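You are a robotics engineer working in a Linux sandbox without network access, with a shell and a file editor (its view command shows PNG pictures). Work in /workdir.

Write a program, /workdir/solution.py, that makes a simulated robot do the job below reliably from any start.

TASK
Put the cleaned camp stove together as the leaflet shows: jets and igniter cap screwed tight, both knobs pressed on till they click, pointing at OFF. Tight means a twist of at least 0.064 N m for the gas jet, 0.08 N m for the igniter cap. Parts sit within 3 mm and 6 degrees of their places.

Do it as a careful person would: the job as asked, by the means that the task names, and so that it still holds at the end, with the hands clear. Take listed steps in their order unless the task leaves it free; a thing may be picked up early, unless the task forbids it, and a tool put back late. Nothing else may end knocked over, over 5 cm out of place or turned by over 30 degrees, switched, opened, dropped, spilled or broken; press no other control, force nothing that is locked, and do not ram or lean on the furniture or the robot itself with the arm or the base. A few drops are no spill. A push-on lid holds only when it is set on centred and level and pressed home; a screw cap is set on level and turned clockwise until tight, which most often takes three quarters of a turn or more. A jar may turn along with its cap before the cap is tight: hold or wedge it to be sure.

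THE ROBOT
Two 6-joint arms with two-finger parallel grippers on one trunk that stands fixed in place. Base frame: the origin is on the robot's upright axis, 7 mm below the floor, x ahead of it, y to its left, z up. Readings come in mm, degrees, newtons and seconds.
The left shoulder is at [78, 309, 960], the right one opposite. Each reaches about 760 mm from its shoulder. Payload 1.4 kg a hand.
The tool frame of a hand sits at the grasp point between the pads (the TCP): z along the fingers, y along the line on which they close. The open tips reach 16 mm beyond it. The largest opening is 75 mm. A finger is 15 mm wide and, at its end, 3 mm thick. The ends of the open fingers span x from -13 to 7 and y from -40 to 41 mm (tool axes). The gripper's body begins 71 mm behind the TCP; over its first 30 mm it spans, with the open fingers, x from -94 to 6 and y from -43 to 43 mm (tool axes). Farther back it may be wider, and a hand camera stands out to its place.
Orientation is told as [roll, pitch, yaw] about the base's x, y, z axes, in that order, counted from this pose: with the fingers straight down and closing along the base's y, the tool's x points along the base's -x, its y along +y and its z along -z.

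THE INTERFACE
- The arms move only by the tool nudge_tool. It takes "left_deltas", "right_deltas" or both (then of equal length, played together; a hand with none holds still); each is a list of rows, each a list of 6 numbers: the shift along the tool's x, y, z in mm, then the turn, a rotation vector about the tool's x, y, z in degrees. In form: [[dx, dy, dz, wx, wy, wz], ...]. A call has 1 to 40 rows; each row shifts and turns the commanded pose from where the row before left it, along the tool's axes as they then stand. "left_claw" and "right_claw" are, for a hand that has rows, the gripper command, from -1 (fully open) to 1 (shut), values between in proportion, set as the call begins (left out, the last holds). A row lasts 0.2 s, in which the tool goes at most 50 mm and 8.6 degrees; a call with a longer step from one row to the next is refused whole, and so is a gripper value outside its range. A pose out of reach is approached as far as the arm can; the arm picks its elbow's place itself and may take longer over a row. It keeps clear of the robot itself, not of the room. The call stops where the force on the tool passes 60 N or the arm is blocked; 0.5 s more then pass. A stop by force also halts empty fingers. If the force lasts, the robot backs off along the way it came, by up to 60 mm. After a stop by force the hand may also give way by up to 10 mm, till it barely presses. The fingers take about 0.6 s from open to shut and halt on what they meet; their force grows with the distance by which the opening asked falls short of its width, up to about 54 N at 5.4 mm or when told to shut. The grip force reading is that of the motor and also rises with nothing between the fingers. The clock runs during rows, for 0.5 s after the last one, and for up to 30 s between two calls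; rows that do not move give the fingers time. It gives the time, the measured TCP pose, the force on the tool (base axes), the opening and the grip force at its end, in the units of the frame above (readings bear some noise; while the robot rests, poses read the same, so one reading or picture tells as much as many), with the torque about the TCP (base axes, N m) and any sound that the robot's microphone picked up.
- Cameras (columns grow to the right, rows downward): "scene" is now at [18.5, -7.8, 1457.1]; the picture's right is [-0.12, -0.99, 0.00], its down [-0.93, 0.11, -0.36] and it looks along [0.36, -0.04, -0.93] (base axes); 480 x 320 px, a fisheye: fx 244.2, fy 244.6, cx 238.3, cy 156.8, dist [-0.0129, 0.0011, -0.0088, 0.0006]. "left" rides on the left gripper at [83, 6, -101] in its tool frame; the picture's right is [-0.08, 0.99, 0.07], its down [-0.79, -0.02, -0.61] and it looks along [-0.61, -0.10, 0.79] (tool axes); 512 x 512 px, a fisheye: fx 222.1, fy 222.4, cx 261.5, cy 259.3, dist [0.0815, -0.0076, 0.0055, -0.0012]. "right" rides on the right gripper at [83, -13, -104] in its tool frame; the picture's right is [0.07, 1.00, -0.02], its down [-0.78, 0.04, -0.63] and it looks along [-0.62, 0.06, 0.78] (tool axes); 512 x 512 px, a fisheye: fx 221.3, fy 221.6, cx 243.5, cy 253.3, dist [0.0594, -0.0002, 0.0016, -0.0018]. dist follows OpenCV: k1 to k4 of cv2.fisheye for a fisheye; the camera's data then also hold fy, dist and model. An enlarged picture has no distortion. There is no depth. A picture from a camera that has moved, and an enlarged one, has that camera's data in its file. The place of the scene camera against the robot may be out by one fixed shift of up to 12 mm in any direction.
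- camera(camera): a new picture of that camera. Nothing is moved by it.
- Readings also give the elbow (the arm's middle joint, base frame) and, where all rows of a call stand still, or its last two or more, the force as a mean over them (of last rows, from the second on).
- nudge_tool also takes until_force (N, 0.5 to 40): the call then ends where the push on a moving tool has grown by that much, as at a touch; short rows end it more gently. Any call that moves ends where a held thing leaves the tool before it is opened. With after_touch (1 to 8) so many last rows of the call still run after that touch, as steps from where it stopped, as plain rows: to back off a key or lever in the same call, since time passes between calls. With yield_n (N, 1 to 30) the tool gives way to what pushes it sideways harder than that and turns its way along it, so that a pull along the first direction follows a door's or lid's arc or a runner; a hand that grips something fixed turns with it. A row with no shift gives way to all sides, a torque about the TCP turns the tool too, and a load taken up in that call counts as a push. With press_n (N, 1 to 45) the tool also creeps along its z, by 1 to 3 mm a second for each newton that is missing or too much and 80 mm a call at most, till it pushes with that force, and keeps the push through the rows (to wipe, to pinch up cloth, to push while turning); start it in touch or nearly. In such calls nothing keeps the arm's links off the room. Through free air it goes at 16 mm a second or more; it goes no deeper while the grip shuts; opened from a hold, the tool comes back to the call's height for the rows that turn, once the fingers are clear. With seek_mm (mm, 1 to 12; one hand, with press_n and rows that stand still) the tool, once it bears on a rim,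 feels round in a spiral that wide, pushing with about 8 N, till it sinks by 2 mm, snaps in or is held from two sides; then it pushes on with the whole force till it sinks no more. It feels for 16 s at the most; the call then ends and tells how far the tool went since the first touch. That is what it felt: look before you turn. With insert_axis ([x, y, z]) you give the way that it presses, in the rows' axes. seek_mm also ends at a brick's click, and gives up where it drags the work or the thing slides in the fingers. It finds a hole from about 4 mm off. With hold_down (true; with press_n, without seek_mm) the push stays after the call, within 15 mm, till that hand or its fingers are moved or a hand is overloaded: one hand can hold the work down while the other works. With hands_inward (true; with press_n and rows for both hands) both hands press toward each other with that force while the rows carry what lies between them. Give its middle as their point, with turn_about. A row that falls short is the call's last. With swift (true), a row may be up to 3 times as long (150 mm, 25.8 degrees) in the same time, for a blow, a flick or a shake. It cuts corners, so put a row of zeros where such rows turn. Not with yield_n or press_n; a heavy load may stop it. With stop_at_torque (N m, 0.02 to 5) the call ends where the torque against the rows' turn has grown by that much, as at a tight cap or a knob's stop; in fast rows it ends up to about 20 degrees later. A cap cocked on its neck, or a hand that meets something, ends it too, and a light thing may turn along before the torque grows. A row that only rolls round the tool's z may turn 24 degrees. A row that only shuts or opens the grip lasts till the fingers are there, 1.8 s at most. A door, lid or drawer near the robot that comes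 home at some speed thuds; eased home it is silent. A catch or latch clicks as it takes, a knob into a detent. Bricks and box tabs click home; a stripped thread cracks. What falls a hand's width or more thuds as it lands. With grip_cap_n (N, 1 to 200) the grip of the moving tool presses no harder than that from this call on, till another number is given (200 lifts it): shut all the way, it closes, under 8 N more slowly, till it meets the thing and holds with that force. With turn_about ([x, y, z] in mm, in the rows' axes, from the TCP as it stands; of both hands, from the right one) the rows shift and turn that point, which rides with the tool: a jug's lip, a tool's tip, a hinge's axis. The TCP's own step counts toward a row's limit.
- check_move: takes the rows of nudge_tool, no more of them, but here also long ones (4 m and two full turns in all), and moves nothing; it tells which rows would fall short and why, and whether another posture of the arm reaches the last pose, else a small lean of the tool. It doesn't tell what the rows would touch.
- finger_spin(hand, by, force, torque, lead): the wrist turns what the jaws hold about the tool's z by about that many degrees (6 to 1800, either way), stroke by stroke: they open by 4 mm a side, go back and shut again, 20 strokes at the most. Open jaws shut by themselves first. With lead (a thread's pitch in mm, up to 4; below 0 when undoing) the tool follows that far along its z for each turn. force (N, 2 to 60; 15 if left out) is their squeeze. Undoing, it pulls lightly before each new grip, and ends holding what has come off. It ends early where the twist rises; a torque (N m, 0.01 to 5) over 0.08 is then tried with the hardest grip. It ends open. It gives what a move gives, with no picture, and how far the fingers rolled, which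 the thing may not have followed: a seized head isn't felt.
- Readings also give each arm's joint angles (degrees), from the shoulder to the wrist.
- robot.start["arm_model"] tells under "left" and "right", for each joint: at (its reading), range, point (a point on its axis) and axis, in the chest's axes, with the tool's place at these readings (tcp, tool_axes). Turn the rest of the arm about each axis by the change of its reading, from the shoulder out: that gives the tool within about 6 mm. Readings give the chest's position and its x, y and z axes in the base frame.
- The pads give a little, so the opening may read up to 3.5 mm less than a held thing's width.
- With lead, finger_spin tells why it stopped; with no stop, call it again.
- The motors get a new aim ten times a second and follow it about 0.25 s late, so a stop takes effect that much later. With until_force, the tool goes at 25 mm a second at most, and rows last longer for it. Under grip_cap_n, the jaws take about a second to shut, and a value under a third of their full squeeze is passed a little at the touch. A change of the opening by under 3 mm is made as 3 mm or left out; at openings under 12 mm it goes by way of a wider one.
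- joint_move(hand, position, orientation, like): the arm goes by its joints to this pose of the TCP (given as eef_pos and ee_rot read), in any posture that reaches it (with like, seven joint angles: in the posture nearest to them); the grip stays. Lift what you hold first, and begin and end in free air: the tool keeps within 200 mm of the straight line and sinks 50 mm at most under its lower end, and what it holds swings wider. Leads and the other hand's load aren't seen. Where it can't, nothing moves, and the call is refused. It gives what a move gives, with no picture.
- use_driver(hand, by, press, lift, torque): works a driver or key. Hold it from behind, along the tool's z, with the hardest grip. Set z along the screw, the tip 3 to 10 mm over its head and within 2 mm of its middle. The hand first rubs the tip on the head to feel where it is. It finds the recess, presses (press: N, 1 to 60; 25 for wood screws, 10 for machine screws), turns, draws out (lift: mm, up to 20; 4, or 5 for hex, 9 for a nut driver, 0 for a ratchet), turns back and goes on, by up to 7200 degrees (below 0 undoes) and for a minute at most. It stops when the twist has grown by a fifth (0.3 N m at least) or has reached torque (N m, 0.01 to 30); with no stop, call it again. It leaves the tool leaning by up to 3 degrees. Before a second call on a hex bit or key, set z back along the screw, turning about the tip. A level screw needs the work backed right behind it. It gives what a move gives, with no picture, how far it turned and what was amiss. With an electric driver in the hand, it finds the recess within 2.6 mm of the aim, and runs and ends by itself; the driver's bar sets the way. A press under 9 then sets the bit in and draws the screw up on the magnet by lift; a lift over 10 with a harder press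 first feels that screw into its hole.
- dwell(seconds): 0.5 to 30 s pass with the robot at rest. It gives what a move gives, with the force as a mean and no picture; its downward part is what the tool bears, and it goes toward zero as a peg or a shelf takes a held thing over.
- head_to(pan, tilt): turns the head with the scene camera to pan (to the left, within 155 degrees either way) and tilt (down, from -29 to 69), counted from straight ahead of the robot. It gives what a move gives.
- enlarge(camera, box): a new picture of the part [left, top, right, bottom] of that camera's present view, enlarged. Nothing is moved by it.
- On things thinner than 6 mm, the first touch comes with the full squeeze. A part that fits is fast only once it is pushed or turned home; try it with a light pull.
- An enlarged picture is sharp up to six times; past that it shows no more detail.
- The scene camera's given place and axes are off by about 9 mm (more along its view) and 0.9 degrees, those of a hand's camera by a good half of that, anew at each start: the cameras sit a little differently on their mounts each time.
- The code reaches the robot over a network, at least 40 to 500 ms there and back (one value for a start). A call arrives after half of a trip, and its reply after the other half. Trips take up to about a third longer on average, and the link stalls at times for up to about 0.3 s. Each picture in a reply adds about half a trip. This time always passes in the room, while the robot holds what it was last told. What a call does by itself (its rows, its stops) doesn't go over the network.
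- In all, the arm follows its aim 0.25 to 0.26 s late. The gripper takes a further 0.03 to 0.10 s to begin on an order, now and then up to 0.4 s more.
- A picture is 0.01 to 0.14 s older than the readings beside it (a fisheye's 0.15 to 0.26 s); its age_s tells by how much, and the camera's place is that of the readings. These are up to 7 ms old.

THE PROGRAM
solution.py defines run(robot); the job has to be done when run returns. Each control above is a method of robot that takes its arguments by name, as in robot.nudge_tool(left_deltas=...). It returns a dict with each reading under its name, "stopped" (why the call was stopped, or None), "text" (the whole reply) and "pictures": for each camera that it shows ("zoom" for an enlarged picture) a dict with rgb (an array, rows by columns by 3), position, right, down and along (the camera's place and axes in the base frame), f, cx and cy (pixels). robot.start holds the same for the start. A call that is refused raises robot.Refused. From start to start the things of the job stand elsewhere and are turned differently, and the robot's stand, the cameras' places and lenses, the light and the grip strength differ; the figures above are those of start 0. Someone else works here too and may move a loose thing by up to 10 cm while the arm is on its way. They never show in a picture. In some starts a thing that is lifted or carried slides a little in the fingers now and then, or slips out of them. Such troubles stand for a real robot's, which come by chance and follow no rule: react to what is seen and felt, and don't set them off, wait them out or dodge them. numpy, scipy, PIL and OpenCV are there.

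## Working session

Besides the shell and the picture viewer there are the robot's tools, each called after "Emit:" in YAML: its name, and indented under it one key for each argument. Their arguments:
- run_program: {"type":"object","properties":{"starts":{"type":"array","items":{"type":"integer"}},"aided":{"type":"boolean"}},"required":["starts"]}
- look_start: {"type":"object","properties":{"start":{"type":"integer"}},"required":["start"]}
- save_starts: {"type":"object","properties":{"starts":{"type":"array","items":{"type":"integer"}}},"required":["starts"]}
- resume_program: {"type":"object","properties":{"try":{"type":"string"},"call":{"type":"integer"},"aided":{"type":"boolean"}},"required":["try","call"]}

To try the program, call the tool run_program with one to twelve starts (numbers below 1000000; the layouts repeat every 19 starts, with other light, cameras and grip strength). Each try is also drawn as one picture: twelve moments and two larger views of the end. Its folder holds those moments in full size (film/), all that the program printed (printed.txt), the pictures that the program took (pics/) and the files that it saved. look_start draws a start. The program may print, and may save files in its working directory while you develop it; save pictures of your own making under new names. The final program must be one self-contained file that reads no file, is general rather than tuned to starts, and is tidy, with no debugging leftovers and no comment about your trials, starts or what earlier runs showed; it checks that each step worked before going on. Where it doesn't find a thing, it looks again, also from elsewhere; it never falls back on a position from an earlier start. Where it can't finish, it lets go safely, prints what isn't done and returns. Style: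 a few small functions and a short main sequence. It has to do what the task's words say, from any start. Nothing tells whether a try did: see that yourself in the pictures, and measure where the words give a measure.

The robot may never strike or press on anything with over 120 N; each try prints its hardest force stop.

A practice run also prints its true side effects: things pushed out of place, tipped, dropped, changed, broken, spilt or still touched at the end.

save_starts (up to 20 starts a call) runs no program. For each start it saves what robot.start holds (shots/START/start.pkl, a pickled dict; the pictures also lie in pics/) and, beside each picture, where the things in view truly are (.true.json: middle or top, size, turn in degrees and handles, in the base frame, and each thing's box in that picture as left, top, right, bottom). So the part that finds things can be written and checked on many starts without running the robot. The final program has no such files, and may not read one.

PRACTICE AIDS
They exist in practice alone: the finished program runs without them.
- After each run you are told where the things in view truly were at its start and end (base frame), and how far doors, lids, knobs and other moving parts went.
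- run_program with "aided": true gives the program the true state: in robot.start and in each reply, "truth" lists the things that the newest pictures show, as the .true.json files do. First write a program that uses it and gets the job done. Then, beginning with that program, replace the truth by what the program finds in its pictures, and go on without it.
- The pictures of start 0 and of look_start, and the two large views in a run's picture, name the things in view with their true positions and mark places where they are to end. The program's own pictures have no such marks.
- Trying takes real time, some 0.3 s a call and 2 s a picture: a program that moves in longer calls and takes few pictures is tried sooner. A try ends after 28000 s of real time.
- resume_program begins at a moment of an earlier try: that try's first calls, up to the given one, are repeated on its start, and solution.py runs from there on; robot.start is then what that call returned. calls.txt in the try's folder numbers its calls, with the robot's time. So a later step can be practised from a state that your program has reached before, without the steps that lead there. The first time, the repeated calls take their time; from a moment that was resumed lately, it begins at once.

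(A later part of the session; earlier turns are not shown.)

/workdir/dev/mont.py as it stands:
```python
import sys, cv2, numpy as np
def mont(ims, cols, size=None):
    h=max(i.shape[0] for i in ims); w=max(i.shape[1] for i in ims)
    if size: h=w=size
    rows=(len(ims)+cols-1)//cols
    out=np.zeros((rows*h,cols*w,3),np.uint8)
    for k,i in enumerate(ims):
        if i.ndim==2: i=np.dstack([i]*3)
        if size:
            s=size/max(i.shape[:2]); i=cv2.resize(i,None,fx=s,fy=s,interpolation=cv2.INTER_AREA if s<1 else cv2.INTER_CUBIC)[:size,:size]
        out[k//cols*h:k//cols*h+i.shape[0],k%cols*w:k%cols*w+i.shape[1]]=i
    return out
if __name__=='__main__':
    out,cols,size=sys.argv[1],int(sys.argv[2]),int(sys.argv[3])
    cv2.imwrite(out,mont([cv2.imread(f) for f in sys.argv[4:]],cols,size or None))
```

View /workdir/runs/040_start78/film.png

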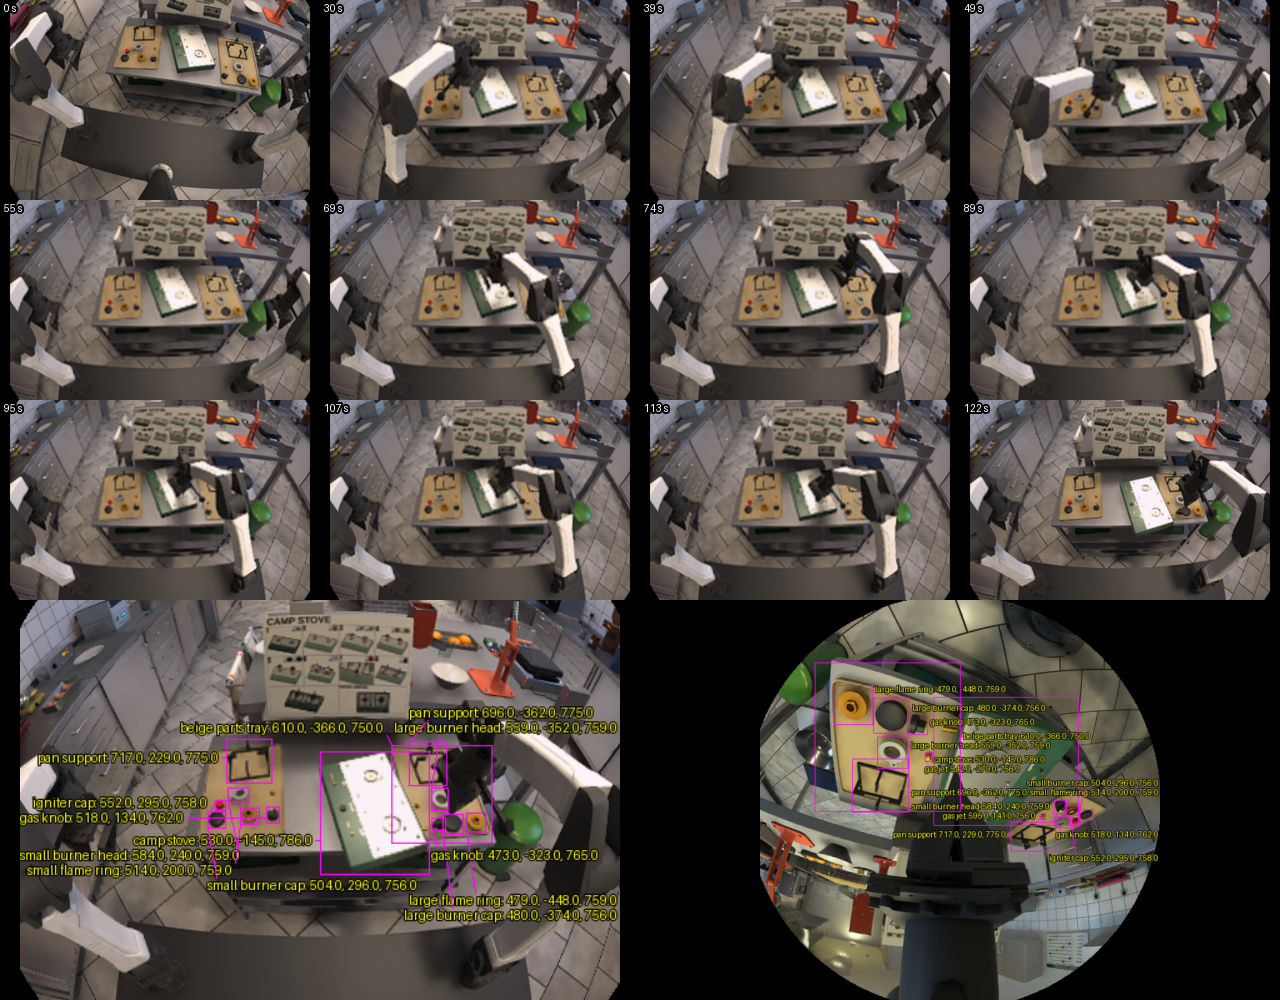

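```bash
cd /workdir; F='attempt\|stage\|find_\|again\|trace_part'; dev/R 040_start91 535 546 150 | grep -v "$F"; dev/R 040_start91 640 815 130 | grep -v "$F" | grep -v "seen\|hover"; echo; dev/R 040_start15 195 211 130| grep -v "stage\|trace_part" | tail -8; dev/R 040_start15 650 662 150 | grep -v "$F"; dev/R 040_start15 885 903 150 | grep -v "$F"
```

```text
[538 t1036] hover gap [2.4 2.2 28. 1.1 0.4 -0.1] true [2. 2.7 26. 0.] sc [0.67 0.68]
[541 t1041] lowered gap [-0.3 -0. -0.2 -0.2 0. 0.3] true [-1. 0.7 0. 0.] sc [0.65 0.69] F [1.9 -4.3 4.7] M [0.04 -0.09 -0.03] lag [-0.12 1.54 0.73 0.4
[545 t1046] LEFT large pan support gap [-2.4 -1.1 -2.2 -0.3 0.1 -0.] true [-1. 0.7 0. 1.] sc [0.63 0.67]
[545 t1046] TROUBLE the large pan support sits badly
[644 t1222] regrip gap [-1. -0.7 1.7 -0.2 0.1 0.] true [0. -0.3 2. -4.] sc [0.65 0.68]
[654 t1246] twist [0.04 0.02 0.03 0.08 0.08 0.06] off [0. -1. -1. -0. 0. 1. 2.] 33.2
[657 t1248] regrip gap [-1. -0.8 1.4 -0.4 0.2 -0.] true [0. -0.3 1. -111.] sc [0.62 0.69]
[664 t1264] twist [0.09 0.04 0.07 0.1 0.13] off [-0. -2. -2. -1. -0. 0.] 24.8
[667 t1267] regrip gap [-1.2 -0.7 0.6 -0.1 0.2 -0.] true [0. -0.3 1. 150.] sc [0.61 0.67]
[674 t1282] twist [0.08 0.03 0.04 0.1 0.42] off [-2. -3. -3. -2. -1. 1.] 24.8
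[677 t1285] TROUBLE the stove is not where it was expected
[684 t1300] stove [np.float64(0.21), np.float64(0.66)]
[692 t1300] STATE 692
[692 t1300] PLAN igniter cap left 4.7 4.7 [550. 7. 826. 0. -40. -59.] HOME [547. 4. 826. 0. -40. -31.]
[711 t1346] twist [0.01 0.04 0. 0.07 0.08 0.04] off [1. 2. 1. 0. 1. 1. 3.] 33.9
[714 t1349] regrip gap [-0.3 -0.5 0.2 -0.3 -0.1 -0.] true [0.5 -0.3 0. 54.] sc [0.6 0.68]
[718 t1363] twist [0.5 0.56] off [0. -3. -4.] 24.8
[721 t1365] TROUBLE the stove is not where it was expected
[728 t1381] stove [np.float64(0.22), np.float64(0.32)]
[729 t1381] stove [np.float64(0.68), np.float64(0.27)]
[737 t1381] STATE 737
[737 t1381] PLAN igniter cap left 4.9 4.9 [552. 24. 826. 0. -40. -61.] HOME [550. 23. 826. -0. -40. -40.]
[754 t1427] twist [0.02 0.03 0.02 0.04 0.03 0.08] off [0. 1. 2. 1. 0. 1. 1.] 33.9
[757 t1430] regrip gap [-0.3 -0.4 0.3 -0.3 0. -0.] true [-0.8 0.2 0. 53.] sc [0.67 0.7]
[761 t1440] twist [0.64 0.63] off [-2. -10. -11.] 24.8
[764 t1442] regrip gap [-0.7 -0.5 0. 0.1 0.2 0.] true [0.1 0.3 0. 54.] sc [0.67 0.67]
[768 t1455] twist [0.62 0.71] off [-3. -2. 0.] 24.8
[772 t1458] LEFT igniter cap gap [-0.4 -0.1 -0. -0.2 -0.1 -0.] true [0.1 0.3 0. 54.] sc [0.64 0.66]
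[772 t1458] STATE 772
[772 t1458] PLAN small gas knob left 16.3 11.6 [496. 118. 779. 0. -15. -101.] STOPOVER [477. 282. 779. 0. -15. 60.]
[783 t1487] held 32.9 [1. 3.6 2.7 0.1 0.8] rose [-1.1 2.98 28.44]
[788 t1503] PLAN small gas knob left 8.8 8.8 [470. 283. 778. -0. -40. 10.] HOME [638. 13. 826. 0. -40. -35.]
[797 t1518] held 33.2 [1.5 4.7 2.9 -0.1 0.2] rose [-1. 1.6 27.67]
[804 t1530] lowered gap [-5.5 0.5 12.6 -0.1 1.5 0.2] true [-5.6 1.2 12. 0.] sc [0.63 0.74] F [-8.2 4.7 4.2] M [0.02 -0.02 -0.01] l
[810 t1541] lowered gap [0.2 -0.5 1.7 0.3 0.5 0.3] true [0.1 -0.3 1. 0.] sc [0.61 0.71] F [-3.5 0.7 3.1] M [0.04 -0.05 -0.03] lag 
[814 t1551] RESTS small gas knob gap [0.4 -0.4 1.9 0.1 0.4 15.1] true [0.1 -0.3 1. 16.] sc [0.65 0.65]
[814 t1551] TROUBLE the small gas knob sits badly

[204 t361] fit#127 attempt 0.56 [-0.3 -0.23 -0.34 0.54 -0.27 0.04]
[204 t361] fit#128 attempt 0.56 [-0.3 -0.22 -0.35 0.55 -0.28 0.04]
[204 t361] fit#129 attempt 0.56 [0. -0. -0. 0.54 -0.27 0.]
[204 t361] regrip gap [-0.2 -0.5 0.6 -0.1 -0. 0.] true [0.7 0.3 0.8 -156.] sc [0.56 0.76]
[210 t373] fit#131 attempt 0.41 [-1.21 -1.71 -0.61 0.2 -0.42 -0.34]
[210 t373] fit#132 attempt 0.41 [-1.41 -2.25 -0.15 0.09 -0.64 -0.44]
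[210 t373] fit#133 attempt 0.41 [0.2 0.79 -0.71 0.18 -0.25 0.15]
[210 t373] TROUBLE the stove is not where it was expected
[650 t1121] held 5.9 [2.1 6.8 7.9 0.3 1.4] rose [-10.36 2.46 17.44]
[654 t1128] hover gap [7.4 6.4 21.8 1.1 -3.1 -0.9] true [6.8 6.4 17. -0.] sc [0.64 0.66]
[657 t1132] lowered gap [-0.7 -0.5 -0.4 -0.2 -0.3 0.1] true [-0.8 -0. 0. -0.] sc [0.63 0.67] F [-1.5 1.6 0.5] M [-0.06 -0.13 0.] lag [-0.29 0.73 -1.21
[661 t1137] LEFT large pan support gap [-2.6 -1.3 -1.8 -0.2 0.2 0.] true [-0.8 -0. 0. -0.] sc [0.65 0.65]
[661 t1137] TROUBLE the large pan support sits badly
[885 t1525] lowered gap [0.5 0.3 1. 0.2 0.1 -0.3] true [-0.9 -0.5 0. -0.] sc [0.67 0.71] F [-2.3 -0.8 2.4] M [-0.11 -0.03 0.01] lag [-0.24 0.64 0.43 1
[889 t1531] RESTS large gas knob gap [0.5 0. 0.7 0.2 -0.2 0.] true [-0.9 -0.5 0. -0.] sc [0.69 0.68]
[891 t1537] on top [1.35 -1.34 2.39]
[892 t1538] on top [-3.02 -0.52 -4.07]
[893 t1540] on top [0.75 -0.85 0.19]
[894 t1542] press 12 [-2.28 -0.03 -2.54] [0.2 -1.1 13.2]
[895 t1543] press 18 [-2.97 -1.14 -4.1] [-0.9 -0.5 19.6]
[896 t1544] press 24 [-4.75 -4.55 -7.48] [-1.1 -0.5 25.3]
[897 t1546] press 30 [-6.56 -4.93 -12.13] [1.4 0.1 29.3]
[898 t1547] press 36 [-7.3 -5.66 -13.29] [0.7 -0.3 35.2]
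[899 t1549] TEXT nudge_tool stopped in row 4 (right hand): the arm was blocked (hand on something outside); the commanded pose is now the measured one
[902 t1553] TROUBLE stopped in row 4 (right hand): the arm was blocked (hand on something outside); the commanded pose is now the measured one
```

```bash
cd /workdir; F='attempt\|stage\|find_\|again\|trace_part'; dev/R 040_start95 738 755 150 | grep -v "$F";  dev/R 040_start95 800 947 125 | grep "lowered\|PLAN\|RESTS\|LEFT"; echo; dev/R 040_start80 676 686 130 | grep -v "$F";  dev/R 040_start86 720 732 130 | grep -v "$F"
```

```text
[738 t1290] lowered gap [-1.1 -0.8 1.5 0.7 0. -0.9] true [-0.6 0.1 1. -1.] sc [0.63 0.69] F [-0.1 -0.5 1.2] M [0.06 -0.01 -0.02] lag [-0.01 0.99 2.07 
[742 t1296] RESTS large gas knob gap [-0.7 0.1 2.5 0. -0.3 -3.] true [-0.6 0.1 1. -3.] sc [0.61 0.67]
[744 t1302] on top [-4.58 -1.61 -0.67]
[745 t1304] on top [-0.56 0.35 4.43]
[746 t1306] on top [-2.85 -0.66 -0.38]
[747 t1308] on top [-0.24 -0.03 -0.37]
[748 t1310] press 12 [-2.46 -0.61 -4.53] [0.9 0.8 13.7]
[749 t1311] press 18 [-3.85 -1.93 -6.83] [-2.1 -1.3 19.1]
[750 t1313] press 24 [-6.14 -1.76 -10.92] [1.2 0.5 23.1]
[751 t1315] TEXT nudge_tool stopped in row 4 (right hand): the arm was blocked (hand on something outside); the commanded pose is now the measured one
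[754 t1319] TROUBLE stopped in row 4 (right hand): the arm was blocked (hand on something outside); the commanded pose is now the measured one
[807 t1405] LEFT large gas knob gap [-0.1 0.1 0.7 0.2 -0.5 0.5] true [-0.6 0.1 0. 1.] sc [0.64 0.65]
[807 t1405] PLAN small gas knob right 7.8 7.8 [465. 125. 790. 0. -30. 39.] HOME [487. -157. 838. -0. -30. 94.]
[829 t1451] lowered gap [-1. 3.8 1.5 -0.1 0.3 -0.6] true [-0.8 0.1 1. -1.] sc [0.54 0.68] F [-1.2 -0.5 5.] M [0.02 -0.02 0.] 
[835 t1463] lowered gap [4.2 -3.1 13.1 0.2 -0.8 -0.4] true [3.8 -2. 12. -1.] sc [0.6 0.7] F [1.3 -0.9 8.8] M [-0.04 0.07 0.03
[841 t1475] lowered gap [-1.1 4.6 1.3 -0.1 -0.3 -0.3] true [-0.8 0.1 1. -0.] sc [0.54 0.67] F [2.1 -0.1 4.8] M [0.03 0.08 -0.
[847 t1487] lowered gap [2.1 -4. 12.9 0.5 -0.8 -0.5] true [1.4 -3.5 12. -1.] sc [0.6 0.71] F [-1. -1.3 7.5] M [0.02 -0.01 0.0
[853 t1499] lowered gap [-1.1 4.2 1.4 0. -0.3 -0.3] true [-0.8 0.1 1. -0.] sc [0.55 0.68] F [0.8 0. 5.5] M [0.01 -0.01 0.] la
[859 t1511] lowered gap [1.8 -4. 13. 0.5 -0.6 -0.7] true [1.4 -3.5 12. -1.] sc [0.59 0.71] F [-1.3 -1.5 8.3] M [0.06 0.05 0.0
[865 t1523] lowered gap [-0.9 4. 1.7 -0.2 -0.6 -0.2] true [-0.8 0.1 1. -0.] sc [0.56 0.66] F [-0.1 -0.3 4.9] M [0.01 0.06 0.0
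[871 t1540] lowered gap [-0. -3.9 12.8 0.8 -0.7 -1.5] true [-0.8 -4. 12. -2.] sc [0.6 0.71] F [-0.6 -1.8 7.] M [0.07 0.02 0.0
[877 t1552] lowered gap [-1. 4. 1.6 -0.1 -0.2 -0.2] true [-0.8 0.1 1. -0.] sc [0.55 0.68] F [-1.1 0.2 3.6] M [-0.01 0.01 0.] 
[883 t1564] lowered gap [0.6 -4.2 13. 0.4 -0.7 -0.7] true [0.2 -4.3 12. -1.] sc [0.6 0.71] F [-0.7 -2.2 8.9] M [0.06 0.03 0.0
[902 t1593] PLAN small gas knob right 2.2 2.2 [469. -387. 789. 0. 0. -56.] HOME [486. -152. 834. 0. 0. -57.]
[920 t1624] lowered gap [-0.1 -0. 2.2 0.2 0.2 0.] true [-0.8 0.1 1. -0.] sc [0.74 0.7] F [0.1 -0.1 4.8] M [0.01 0.01 -0.03] l
[924 t1630] RESTS small gas knob gap [-0.2 -0.1 1.9 0.6 0. -0.] true [-0.8 0.1 1. -0.] sc [0.68 0.7]
[937 t1652] LEFT small gas knob gap [0.2 0.1 0.5 0.3 0.1 0.] true [-0.8 0.1 0. -0.] sc [0.69 0.72]

[678 t1150] hover gap [-3.3 -2.7 24.5 -0.2 0.1 0.2] true [-1.6 -1.6 24. 0.] sc [0.61 0.69]
[681 t1154] lowered gap [-0.1 0. 2. 0.7 0.1 -0.1] true [0.6 1.3 1. 0.] sc [0.63 0.69] F [-1.9 1.1 2.3] M [0.06 -0.06 0.04] lag [-0
[685 t1159] RESTS large gas knob gap [-0.6 0.1 1.6 0.3 -0.3 -5.1] true [0.6 1.3 1. -4.] sc [0.64 0.66]
[685 t1159] TROUBLE the large gas knob sits badly
[721 t1333] lowered gap [8.4 3. 13.4 1.1 -1.6 0.1] true [9. 3.7 12. 0.] sc [0.6 0.76] F [-3. -0.8 7.6] M [-0.06 -0.03 -0.01] lag [
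[724 t1342] hover gap [-4. -3.2 21.3 -0.5 -0.1 0.3] true [-3. -1.3 20. 1.] sc [0.6 0.76]
[727 t1346] lowered gap [-0.5 -0.6 2.1 -0. -0.2 0.3] true [0. 0.7 2. 0.] sc [0.59 0.7] F [0.8 0.4 4.] M [-0.01 0.1 -0.04] lag [0.2
[731 t1356] RESTS small gas knob gap [-0.7 4. 0.9 0. -0.1 0.4] true [1. -0.3 2. 1.] sc [0.54 0.68]
[731 t1356] TROUBLE the small gas knob sits badly
```

```bash
cd /workdir; F='attempt\|stage\|find_\|again\|trace_part\|seen\|hover\|on top'; dev/R 040_start15 860 945 170 | grep  "PLAN\|snap\|press"; dev/R 040_start95 690 807 170 | grep "PLAN\|snap\|press"; grep -H "snap at [3-6]" runs/03[4-9]*/log.txt runs/040*/log.txt | sed 's/  */ /g; s/runs.//; s/.log.txt//; s/M \[[^]]*\]//; s/open.*//' ; for x in "040_start95 829" "040_start86 731"; do set -- $x; n=$(dev/R $1 $2 $2 | grep attempt | tail -1 | grep -o "fit#[0-9]*" | cut -c5-); f="$f runs/$1/dbg/$(printf %04d $n)_0.jpg runs/$1/dbg/$(printf %04d $n)_1.jpg"; dev/R $1 $2 $2 100; done; python3 dev/mont.py /tmp/m.png 2 600 $f
```

```text
[863 t1486] PLAN large gas knob right 2.8 2.8 [443. -379. 777. 0. -20. 30.] HOME [466. -2. 824. -1. -20. 57.]
[894 t1542] press 12 [-2.28 -0.03 -2.54] [0.2 -1.1 13.2]
[895 t1543] press 18 [-2.97 -1.14 -4.1] [-0.9 -0.5 19.6]
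[896 t1544] press 24 [-4.75 -4.55 -7.48] [-1.1 -0.5 25.3]
[897 t1546] press 30 [-6.56 -4.93 -12.13] [1.4 0.1 29.3]
[898 t1547] press 36 [-7.3 -5.66 -13.29] [0.7 -0.3 35.2]
[916 t1562] PLAN large gas knob left 3.1 3.1 [464. 2. 822. -0. -20. -81.] HOME [464. 1. 822. 0. -20. -83.]
[690 t1203] PLAN large gas knob right inf 10.0 [433. -276. 789. 0. 0. -34.] STOPOVER [465. -386. 789. 0. 0. 90.]
[706 t1242] PLAN large gas knob right 6.7 6.7 [460. -380. 790. 0. -40. -50.] HOME [640. -117. 837. -0. -40. 54.]
[748 t1310] press 12 [-2.46 -0.61 -4.53] [0.9 0.8 13.7]
[749 t1311] press 18 [-3.85 -1.93 -6.83] [-2.1 -1.3 19.1]
[750 t1313] press 24 [-6.14 -1.76 -10.92] [1.2 0.5 23.1]
[768 t1328] PLAN large gas knob right 9.7 9.7 [641. -120. 835. 0. -40. 55.] HOME [640. -119. 835. 0. -40. 53.]
[799 t1395] press 12 [-2.17 -0.48 -5.49] [-3.6 -1.2 12.6]
[800 t1397] press 18 [-4.15 -1.2 -9.39] [-0.9 -1. 19.4]
[801 t1398] press 24 [-5.65 -1.43 -12.89] [1.5 -0.4 24.1]
[802 t1400] press 30 [-6.94 -2.06 -18.87] [-0.8 -0.2 29.1]
[803 t1401] TEXT nudge_tool heard: snap
[803 t1401] press 36 [-5.93 -3.16 -20.66] [-7.9 -2.9 35.]
[803 t1401] snap at 36 F [-7.9 -2.9 35.] M [0.08 -0.18 0.01] lag [0.13 13.52 6.75 11.53 0.38 -0.27] open 0.0 ff 38.0
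[807 t1405] PLAN small gas knob right 7.8 7.8 [465. 125. 790. 0. -30. 39.] HOME [487. -157. 838. -0. -30. 94.]
034_start10:[635 t969] snap at 36 F [ 1.2 -0.6 34.4]  lag [ 0.15 9.43 5.86 -5.02 -0. -0.01] 
035_start28:[590 t1190] snap at 30 F [ 1.6 -0.9 26.7]  lag [-0.05 10.18 7.03 13.44 0.54 0.14] 
035_start28:[626 t1258] snap at 36 F [-1. 0.6 33.9]  lag [ 0.17 8.39 5.59 -9.13 0.59 -0.15] 
036_start23:[595 t1007] snap at 30 F [-1.5 2.3 27.5]  lag [-0.45 12.07 6.08 16.72 -2.18 -0.09] 
036_start23:[628 t1056] snap at 36 F [ 1.7 1.4 34. ]  lag [ 0.23 11.06 5.36 0.03 -0.07 0.39] 
036_start25:[555 t1019] snap at 42 F [ 0.7 -1.6 36.9]  lag [-0.59 14.52 8.77 14.85 0.4 -0.2 ] 
036_start25:[588 t1071] snap at 36 F [ 1.9 0.9 36.1]  lag [-0.21 10.39 5.08 -4.44 1.04 -0.24] 
036_start31:[504 t1029] snap at 30 F [-0.7 -1.1 28.3]  lag [ 0.35 10.82 6.38 9.86 0.27 0.86] 
036_start34:[683 t1270] snap at 36 F [-11.5 6.8 33. ]  lag [ 0.72 12.69 9.82 4.18 0.17 -0.3 ] 
036_start38:[566 t1236] snap at 42 F [-15.4 -5.9 36.6]  lag [ 0.17 13.78 7.65 5.63 -0.62 0.08] 
036_start38:[604 t1318] snap at 36 F [-0.2 -0.8 33.9]  lag [ 0.18 9.64 6.24 -4.81 0.2 0.05] 
037_start34:[754 t1383] snap at 36 F [-12.4 6.7 33.6]  lag [ 0.16 13.44 6.94 5.39 0.92 -0.29] 
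037_start34:[803 t1484] snap at 36 F [ 1.5 1.1 35.6]  lag [-0.12 12.02 8.21 11.63 -0.25 -0.1 ] 
038_start41:[545 t899] snap at 36 F [ 1.1 -0.6 33.6]  lag [-0.35 11.2 7.08 8.33 0.28 -0.34] 
038_start41:[582 t949] snap at 30 F [ 0.8 -0.2 27.5]  lag [-0.8 8.94 5.69 4.02 0.1 -1.03] 
038_start43:[540 t946] snap at 36 F [ 0.7 0.7 33.4]  lag [-0.12 11.46 5.85 4.71 -0.67 0.07] 
038_start43:[575 t996] snap at 42 F [-2.8 -0.7 36.9]  lag [ 0.03 9.8 5.4 -9.53 -2.72 -0.11] 
038_start47:[640 t1389] snap at 36 F [-5.5 1.1 31.4]  lag [ 0.16 12.98 7.01 14.15 0.93 -0.33] 
038_start47:[699 t1525] snap at 36 F [-2.8 -0.1 32.8]  lag [ 0.14 9.86 4.9 -9.01 0.04 0.1 ] 
038_start48:[701 t1549] snap at 30 F [ 3. 0.7 25.6]  lag [ 0. 9.32 8.05 13.47 -0.32 0.05] 
038_start48:[741 t1638] snap at 36 F [-0.8 0.9 32.9]  lag [-0.08 8.15 6.84 -9.89 -0.12 0.13] 
038_start49:[462 t869] snap at 36 F [ 1.9 -0.2 33.9]  lag [-0.01 9.92 6.08 -5.39 -0.74 -0.23] 
038_start49:[498 t924] snap at 36 F [ 1.8 0.2 32.4]  lag [ 0.16 9.17 5.57 -8.6 -1.81 -0.02] 
038_start55:[671 t1151] snap at 42 F [-1. 0.1 36.8]  lag [ 0.21 11.76 6.95 0.44 0.46 0.08] 
038_start55:[705 t1202] snap at 36 F [ 0.9 0.1 37. ]  lag [ 0.38 12.99 5.74 8.5 -0.08 0.45] 
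038_start56:[546 t907] snap at 42 F [-2.9 -0.6 35. ]  lag [-0.06 11.36 6.02 -4.25 0.34 -0.49] 
038_start56:[594 t994] snap at 36 F [-0.9 1.7 33.8]  lag [ 0.15 11.95 7.18 7.6 -0.31 0.16] 
038_start57:[734 t1227] snap at 42 F [-18.7 -5.4 39.1]  lag [-0.12 14.64 7.26 2.68 0.82 -0.48] 
038_start57:[801 t1337] snap at 36 F [ 0.6 -0.2 32.7]  lag [-0.14 10.62 5.71 -0.33 0.02 -0.12] 
039_start21:[627 t1317] snap at 36 F [-7.2 5.1 35.4]  lag [ 0.55 12.86 7.85 5.67 0.8 0.03] 
039_start21:[661 t1387] snap at 36 F [ 1.6 1.2 31.6]  lag [ 0.1 11.31 5.57 5.18 0.16 0.31] 
039_start29:[661 t1300] snap at 36 F [-11.9 -3.5 34.4]  lag [-0.29 13. 6.52 10.65 -1.74 0.02] 
039_start29:[716 t1385] snap at 36 F [-0.7 0. 34.2]  lag [-0.42 10.21 5.31 -4.37 0.02 -0.53] 
039_start42:[716 t1256] snap at 30 F [-0.1 1. 29. ]  lag [ 0.19 9.45 5.05 3.71 -0.05 0.37] 
039_start47:[535 t1195] snap at 36 F [-3.2 2.9 32.4]  lag [ 0.29 12.2 8.31 13.07 1.01 -0.47] 
039_start47:[591 t1322] snap at 36 F [ 0.7 -0.7 34.1]  lag [ 0.27 9.08 5.88 -9.26 0.16 -0.02] 
039_start48:[650 t1454] snap at 36 F [ 1.2 -0.4 35. ]  lag [ 0.45 10.19 5.47 -4.89 0.19 0.22] 
039_start55:[477 t906] snap at 42 F [ 0.3 -0.8 38.2]  lag [ 0.12 12.2 7.06 0.18 0.55 0.41] 
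039_start55:[511 t958] snap at 36 F [-0.8 -0.5 33.7]  lag [ 0.03 12.14 6.85 7.89 0.16 0.24] 
039_start72:[699 t1306] snap at 36 F [-13.4 7.7 33.5]  lag [ 0.11 14.91 4.12 8.24 0.58 -0.48] 
040_start60:[621 t1342] snap at 30 F [ 0.9 0.9 27.7]  lag [-0.06 9.01 5.76 3.56 0.09 -0.33] 
040_start80:[728 t1242] snap at 36 F [-6.9 -4.3 34.2]  lag [ 0.33 12.77 6.83 7.49 -0.52 0.37] 
040_start80:[763 t1310] snap at 36 F [ 1.4 2.7 34.1]  lag [ 0.33 11.15 6.05 4.76 -0.05 0.31] 
040_start85:[670 t1207] snap at 42 F [-5.5 2.6 37.9]  lag [-0.27 13.06 9.52 9.8 0.74 -0.74] 
040_start85:[736 t1326] snap at 42 F [-0.8 1. 38.2]  lag [ -0.44 9.6 8.11 -11.62 0.16 -0.65] 
040_start86:[677 t1244] snap at 42 F [-0.5 -1.2 26.1]  lag [ 0.13 10.66 7.96 18.7 -1.54 0.64] 
040_start86:[774 t1427] snap at 36 F [ 0.6 -0.5 34.3]  lag [ 0.14 10.09 5.6 -4.87 -0.25 0.54] 
040_start91:[881 t1681] snap at 36 F [-2.6 2. 27.2]  lag [ 0.4 11.84 7.46 13.11 1.07 -0.02] 
040_start91:[931 t1798] snap at 42 F [ 2.8 -0.9 36.2]  lag [ 0.34 12.76 8.85 9.28 0.19 0.36] 
040_start95:[803 t1401] snap at 36 F [-7.9 -2.9 35. ]  lag [ 0.13 13.52 6.75 11.53 0.38 -0.27] 
040_start95:[933 t1648] snap at 36 F [ 1.4 -0.3 35. ]  lag [ 0.37 10.87 5.27 0.06 -0.19 0.62] 
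[829 t1451] fit#383 attempt 0.55 [-0.18 -2.62 0.54 -0.03 0.01 0.38]
[829 t1451] fit#384 attempt 0.55 [-0.06 -2.72 0.52 -0.13 0.06 0.47]
[829 t1451] fit#385 attempt 0.54 [-0.03 0.05 0.04 -0.07 0.03 -0.06]
[829 t1451] fit#386 trace_part 0.68 [-0.26 0.62 0.49 0.26 0. -0.09]
[829 t1451] lowered gap [-1. 3.8 1.5 -0.1 0.3 -0.6] true [-0.8 0.1 1. -1.] sc [0.54 0.68] F [-1.2 -0
[731 t1356] fit#367 attempt 0.53 [2.06 -5.75 2.09 -0.16 0.14 0.09]
[731 t1356] fit#368 attempt 0.53 [2.18 -5.86 2.05 -0.26 0.24 0.19]
[731 t1356] fit#369 attempt 0.54 [-0.36 0.33 -0.04 -0.1 0.07 -0.14]
[731 t1356] fit#370 trace_part 0.68 [-0.69 3.95 0.89 0.01 -0.09 0.41]
[731 t1356] RESTS small gas knob gap [-0.7 4. 0.9 0. -0.1 0.4] true [1. -0.3 2. 1.] sc [0.54 0.68]
[731 t1356] TROUBLE the small gas knob sits badly
```

View /tmp/m.png

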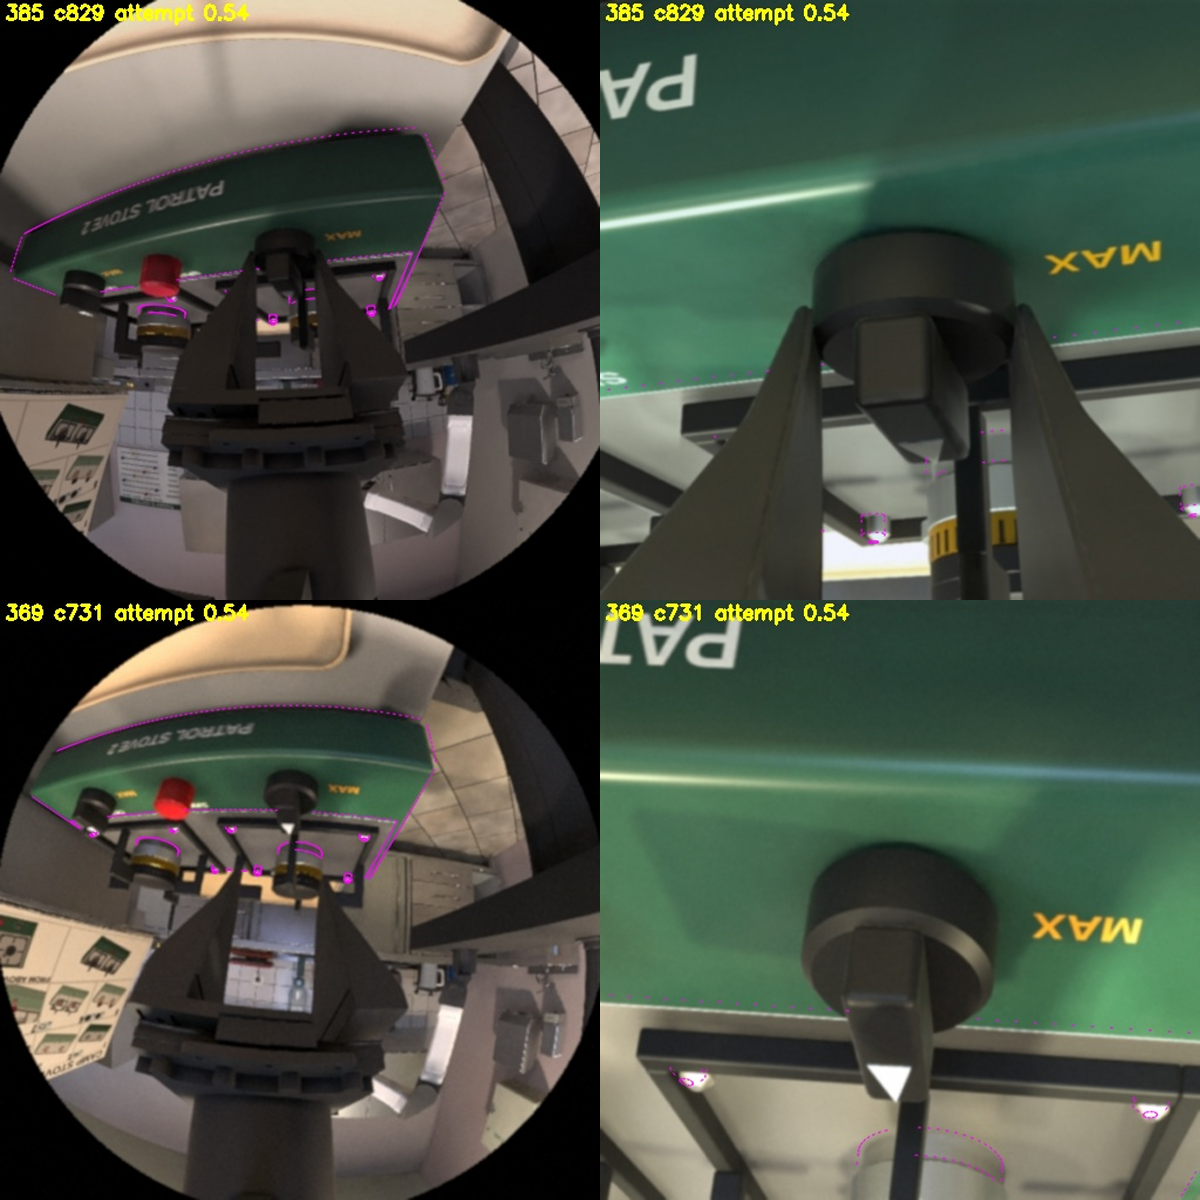

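```bash
cd /workdir && wc -l src/*.py && cat src/a_geometry.py src/b_shapes.py
```

```text
   95 src/a_geometry.py
  267 src/b_shapes.py
  175 src/c_vision.py
  262 src/d_arm.py
  226 src/e_survey.py
  433 src/f_handle.py
  168 src/g_job.py
 1626 total
"""Put the camp stove together in the order of its leaflet.

The scene camera finds the stove and the parts. Each hand camera then fits
known outlines to its pictures, first to calibrate the soft arm against the
stove, then to guide each part into its place. Lengths are in mm, angles in
degrees, and a pose is a 4 x 4 matrix in the base frame.
"""
from contextlib import suppress
from dataclasses import dataclass
from functools import cached_property, lru_cache
from itertools import accumulate, product

import cv2
import numpy as np
from scipy.optimize import least_squares
from scipy.spatial import ConvexHull, KDTree
from scipy.spatial.transform import Rotation

RANDOM = np.random.default_rng(0)
norm = np.linalg.norm


class Trouble(Exception):
    """A step did not work."""


# ---------------------------------------------------------------- geometry

UP = np.array([0.0, 0.0, 1.0])
FINGERS_DOWN = np.diag([-1.0, 1.0, -1.0, 1.0])


def unit(v):
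    return v / np.maximum(norm(v, axis=-1, keepdims=True), 1e-12)


def wrap(angle, period=360):
    return (angle + period / 2) % period - period / 2


def shift(x=0, y=0, z=0):
    pose = np.eye(4)
    pose[:3, 3] = x, y, z
    return pose


def twist(six):
    """The pose, or poses, for a shift followed by a rotation vector."""
    six = np.array(six, float)
    pose = np.zeros(six.shape[:-1] + (4, 4))
    pose[..., :3, :3] = Rotation.from_rotvec(six[..., 3:], degrees=True).as_matrix()
    pose[..., :3, 3] = six[..., :3]
    pose[..., 3, 3] = 1
    return pose


def untwist(pose):
    return np.r_[pose[:3, 3], Rotation.from_matrix(pose[:3, :3]).as_rotvec(degrees=True)]


def spin(yaw):
    return twist([0, 0, 0, 0, 0, yaw])


def inv(pose):
    return np.linalg.inv(pose)


def apply(pose, points):
    return np.asarray(points) @ pose[:3, :3].T + pose[:3, 3]


def at(pose):
    return pose[..., :3, 3]


def about(point, motion):
    """The motion carried out about a point instead of the origin."""
    return shift(*point) @ motion @ shift(*-point)


def bearing(v):
    return np.degrees(np.arctan2(v[1], v[0]))


def yaw_of(pose):
    return bearing(pose[:, 0])


def tilt_of(pose):
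    return np.degrees(np.arccos(np.clip(pose[..., 2, 2], -1, 1)))


def levelled(pose):
    return shift(*at(pose)) @ spin(yaw_of(pose))
# ------------------------------------------------------------------ shapes

# Weights on log RGB that give more on a thing than beside it. Pale things are told by their edges alone.
BLACK, BRASS, PALE = (-0.7, -0.7, -0.7), (2.0, 2.0, -4.0), None
RED, GREEN = (2.5, -2.5, 0.0), (-4.0, 5.0, -1.0)


class Shape:
    """A rigid thing as a camera sees it: edges to look for, solids that hide them.

    An edge sample is a point, a direction and a radius. With a radius the edge
    is round, and its outline lies that far beside the point.
    """

    def __init__(self, tint, pitch=2.0):
        self.tint, self.pitch = tint, pitch
        self.edges = np.zeros((0, 7))
        self.solids = []

    def _add(self, points, direction, radius=0):
        for side in {radius, -radius}:
            rows = np.c_[points, np.broadcast_to(direction, points.shape), np.full(len(points), side)]
            self.edges = np.r_[self.edges, rows]

    def _spaced(self, length, least):
        count = max(least, int(length / self.pitch))
        return (np.arange(count) + 0.5) / count

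    def line(self, a, b, radius=0):
        step = np.subtract(b, a)
        self._add(a + np.outer(self._spaced(norm(step), 2), step), unit(step), radius)

    def loop(self, corners, radius=0):
        for a, b in zip(corners, np.roll(corners, -1, axis=0)):
            self.line(a, b, radius)
        return self

    def solid(self, corners, section=None):
        planes = np.unique(ConvexHull(corners).equations.round(5), axis=0)
        self.solids.append((planes, section))

    def prism(self, low, high):
        """A convex body between two loops of corners."""
        self.loop(low)
        self.loop(high)
        for a, b in zip(low, high):
            self.line(a, b)
        self.solid(np.r_[low, high])
        return self

    def block(self, low, high, radius=0, yaw=0):
        """A box between two corners, with edges rounded by the radius."""
        (x0, y0, z0), (x1, y1, z1) = np.add(low, radius), np.subtract(high, radius)
        low, high = (apply(spin(yaw), [(x0, y0, z), (x1, y0, z), (x1, y1, z), (x0, y1, z)]) for z in (z0, z1))
        self.loop(low, radius)
        self.loop(high, radius)
        for a, b in zip(low, high):
            self.line(a, b, radius)
        ball = radius * unit(np.array(list(product((-1, 0, 1), repeat=3))))
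        self.solid((np.r_[low, high][:, None] + ball).reshape(-1, 3))
        return self

    def turned(self, profile, x=0, y=0):
        """An upright body of revolution with a section of (radius, height) corners."""
        for r, z in profile:
            if r:
                a = 2 * np.pi * self._spaced(2 * np.pi * r, 10)
                self._add(np.c_[x + r * np.cos(a), y + r * np.sin(a), z + 0 * a], np.c_[-np.sin(a), np.cos(a), 0 * a])
        for (r0, z0), (r1, z1) in zip(profile, profile[1:]):
            if r0 == r1 and z1 > z0:
                self.line((x, y, z0), (x, y, z1), r0)
        (_, z0), (r, z1) = np.min(profile, axis=0), np.max(profile, axis=0)
        section = np.zeros((int(20 * (z1 - z0)) + 2, int(30 * r)), np.uint8)
        cv2.fillPoly(section, [np.int32(np.round(20 * np.subtract(profile, (0, z0))))], 1)
        section = cv2.erode(section, np.ones((5, 5))) > 0
        self.solid(list(product((x - r, x + r), (y - r, y + r), (z0, z1))), (section, (x, y, z0)))
        return self

    def hides(self, points, eye, behind=0.0):
        """Which lines of sight meet a solid, from so far behind their point on."""
        length, way = norm(eye - points, axis=1), unit(eye - points)
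        hidden = np.zeros(len(points), bool)
        for planes, section in self.solids:
            rate = way @ planes[:, :3].T + 1e-9
            cross = -(points @ planes[:, :3].T + planes[:, 3] + 0.1) / rate
            enter = np.maximum(np.where(rate < 0, cross, -np.inf).max(axis=1), -behind)
            leave = np.minimum(np.where(rate > 0, cross, np.inf).min(axis=1), length)
            met = np.flatnonzero(enter < leave)
            if section:
                table, foot = section
                steps = np.linspace(enter[met], leave[met], 24)
                x, y, z = (20 * (points[met] - foot + steps[..., None] * way[met])).T
                met = met[table[z.astype(int), np.hypot(x, y).astype(int)].any(axis=1)]
            hidden[met] = True
        return hidden

    def outline(self, eye):
        """Points and directions of the edges that can be seen from the eye."""
        points, ways, radii = self.edges[:, :3], self.edges[:, 3:6], self.edges[:, 6]
        aside = np.cross(ways, points - eye)
        points = points + radii[:, None] * unit(aside + radii[:, None] * unit(np.cross(ways, aside)))
        seen = ~self.hides(points, eye, 2.0 * (radii != 0))
        return points[seen], ways[seen]

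    @cached_property
    def skin(self):
        """Points on the surface, to keep clear of."""
        points, ways, radii = self.edges[:, :3], self.edges[:, 3:6], self.edges[:, 6:]
        return np.unique(np.concatenate([points + radii * np.cross(ways, axis) for axis in np.eye(3)]), axis=0)

    @cached_property
    def bounds(self):
        return self.skin.min(axis=0), self.skin.max(axis=0)

    def overlaps(self, points):
        """Whether the box round the points meets the box round the shape."""
        return (self.bounds[0] < points.max(axis=0)).all() and (points.min(axis=0) < self.bounds[1]).all()

    def distance(self, points):
        """How far the nearest of the points stays outside the solids."""
        return min((points @ planes[:, :3].T + planes[:, 3]).max(axis=1).min() for planes, _ in self.solids)


# The stove's frame lies on its steel plate between the burners: x to the large burner, y to the back.
BURNER_X, PANEL_Y, PEG = 82.0, -106.0, 54.2
TABLE_Z, TRAY_Z, LEAFLET_Z = -50.0, -45.3, 98.0
BURNERS = {  # x, radius of the parts, of the well's bore and of the head's bore, offset of the electrode
    "small": (-BURNER_X, 23.5, 17.5, 12.5, 22.5),
    "large": (BURNER_X, 29.0, 21.5, 16.5, 26.3),
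}


def pin(radius, height, chamfer):
    return [(0, 0), (radius, 0), (radius, height - chamfer), (radius - chamfer, height), (0, height)]


def stove_shape():
    stove = Shape(GREEN, 4.0).block((-165, -134.8, -44.5), (165, 72.2, -0.4), 4.0)
    stove.loop([(-158, -72.9, 0), (158, -72.9, 0), (158, 69.2, 0), (-158, 69.2, 0)])
    stove.pitch = 2.5
    for x, _, well, _, electrode in BURNERS.values():
        stove.turned([(well + 3.85, 0), (well + 3.85, 8.1), (well + 1.5, 8.1), (well, 6.6), (well, 0)], x)
        stove.turned([(0, 0), (5.9, 0), (5.9, 4.2), (2.9, 4.2), (2.9, 10.1), (2, 11), (0, 11)], x)
        stove.turned(pin(2.5, 26, 1.7), x + electrode, electrode)
        stove.turned(pin(3, 11.7, 1), x, PANEL_Y)
        for dx, dy in product((-PEG, PEG), repeat=2):
            stove.turned(pin(4, 9.1, 2.5), x + dx, dy)
    return stove.turned(pin(9, 8.9, 1), 0, PANEL_Y)


def head_shape(radius, well, bore, electrode):
    rim, spigot = radius - 0.2, well - 1.1
    head = Shape(PALE).turned(
        [(bore, 0.5), (spigot, 0.5), (spigot, 9), (rim, 9), (rim, 21.1), (bore + 1.5, 21.1), (bore, 19.5)])
    return head.turned([(3.6, 12.4), (8.75, 12.4), (8.75, 18), (3.6, 18)], electrode, electrode)


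def ring_shape(radius, bore):
    rim, spigot = radius - 0.3, bore - 0.9
    return Shape(BRASS).turned([(8, 0.6), (spigot, 0.6), (spigot, 7.1), (rim, 7.1), (rim, 16.3),
                                (13, 16.3), (13, 20.7), (11.5, 22.3), (8, 22.3)])


def cap_shape(radius):
    return Shape(BLACK).turned([(0, 0), (radius, 0), (radius, 12), (0, 15.5)])


def support_shape():
    support = Shape(BLACK, 3.0)
    for yaw in range(0, 360, 90):
        support.block((59.3, -65, 0), (65, 65, 8), yaw=yaw)
        support.block((56.5, -2.5, 8), (65, 2.5, 41), yaw=yaw)
        support.block((33.6, -2.5, 40), (65, 2.5, 54), yaw=yaw)
    return support


def tray_walls_shape():
    walls = Shape(PALE, 4.0)
    for yaw, (x, y) in zip(range(0, 360, 90), 2 * [(175, 125), (125, 175)]):
        walls.block((x - 3, -y, 0), (x, y, 14.5), yaw=yaw)
    return walls


ARROW = np.array([(-4, 2, 27), (4, 2, 27), (0, 15, 27)])


def knob_shape():
    knob = Shape(BLACK, 1.5).turned(pin(17, 12.85, 2)).block((-6, -16, 9), (6, 16, 26.75), 2.3)
    knob.pitch = 0.7
    knob.loop(ARROW)
    return knob


def finger_sections(opening, side):
    """Three loops of corners across a finger, from its tip to its root, in the tool's frame."""
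    for z, thickness in ((16, 2.6), (-12, 7.1), (-66, 28.6)):
        front, back, y = 7 + 0.023 * (16 - z), -6.9 - 0.7 * (16 - z), opening / 2 + 0.25
        yield [(front, side * y, z), (front, side * (y + thickness), z),
               (back, side * (y + thickness), z), (back, side * y, z)]


@lru_cache(None)
def hand_shape(opening, filled=False):
    """The gripper in the tool's frame; filled, with the room that the fingers sweep as they shut."""
    hand = Shape(BLACK, 1.5)
    fingers = np.array([list(finger_sections(opening, side)) for side in (-1, 1)])
    for pieces in (fingers[:, :2], fingers[:, 1:]):
        if filled:
            hand.solid(pieces.reshape(-1, 3))
        else:
            hand.prism(*pieces[0]).prism(*pieces[1])
    hand.solid(list(product((-94, 14), (-62, 62), (-130, -66))))
    return hand


STOVE = stove_shape()
PANEL = Shape(GREEN, 5.0).block((-164, -134, -1), (164, -73, 0))
LEAFLET = Shape(PALE, 8.0).loop([(0, -219, 0), (0, 219, 0), (124, 219, 280), (124, -219, 280)])
TRAY = Shape(PALE, 6.0).loop([(-175, -125, 10.5), (175, -125, 10.5), (175, 125, 10.5), (-175, 125, 10.5)])
TRAY_WALLS = tray_walls_shape()


KINDS = {  # in the leaflet's order; see Part for the columns
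    "gas jet": (16, 6, 7, 2.4, 0),
    "burner head": (21, 6, 14, -0.5, 360),
    "flame ring": (22, 9, 7, -0.5, 0),
    "burner cap": (15.5, 4, 6, -0.5, 0),
    "pan support": (54, 28, 10, -0.5, 90),
    "igniter cap": (20, 6, 9, 5.4, 0),
    "gas knob": (27, 4, 12, 1.9, 360),
}
TIGHT = {"gas jet": 0.064, "igniter cap": 0.08}  # N m


class Part:
    def __init__(self, kind, side, shape, radius, home):
        self.kind, self.name, self.shape, self.radius = kind, f"{side} {kind}".strip(), shape, radius
        self.home = home  # its place in the stove's frame
        (self.height,
         grip_height,  # of the fingertips over its underside
         self.entry,  # how far over its home it first meets the stove
         self.rest,  # how far over its home it rests before it is fastened
         self.period,  # the turn after which it looks the same; 0 for a round part
         ) = KINDS[kind]
        by_prong = kind == "pan support"
        self.grip_point = np.array([-49 if by_prong else 0, 0, grip_height])
        self.grip_depth = self.height - grip_height
        self.grip_width = 7 if by_prong else 2 * radius
        self.weight = 3.3 if by_prong else 0
        self.screwed = kind in TIGHT
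        self.pose, self.arm, self.done = None, None, False
        self.vain_grips = []  # the lines along which the fingers have failed to close on it


def list_parts():
    """The parts, in the leaflet's order."""
    parts = [Part("igniter cap", "", Shape(RED, 1.5).turned(pin(12.75, 20, 2)), 12.75, shift(0, PANEL_Y))]
    for side, (x, radius, well, bore, electrode) in BURNERS.items():
        parts += [
            Part("gas jet", side, Shape(BRASS, 1.0).turned(pin(6.85, 16, 2)), 6.85, shift(x, 0, 4.2)),
            Part("burner head", side, head_shape(radius, well, bore, electrode), radius, shift(x)),
            Part("flame ring", side, ring_shape(radius, bore), radius, shift(x, 0, 14.7)),
            Part("burner cap", side, cap_shape(radius), radius, shift(x, 0, 30.7)),
            Part("pan support", side, support_shape(), 65, shift(x)),
            Part("gas knob", side, knob_shape(), 17, shift(x, PANEL_Y)),
        ]
    return sorted(parts, key=lambda part: list(KINDS).index(part.kind))
```

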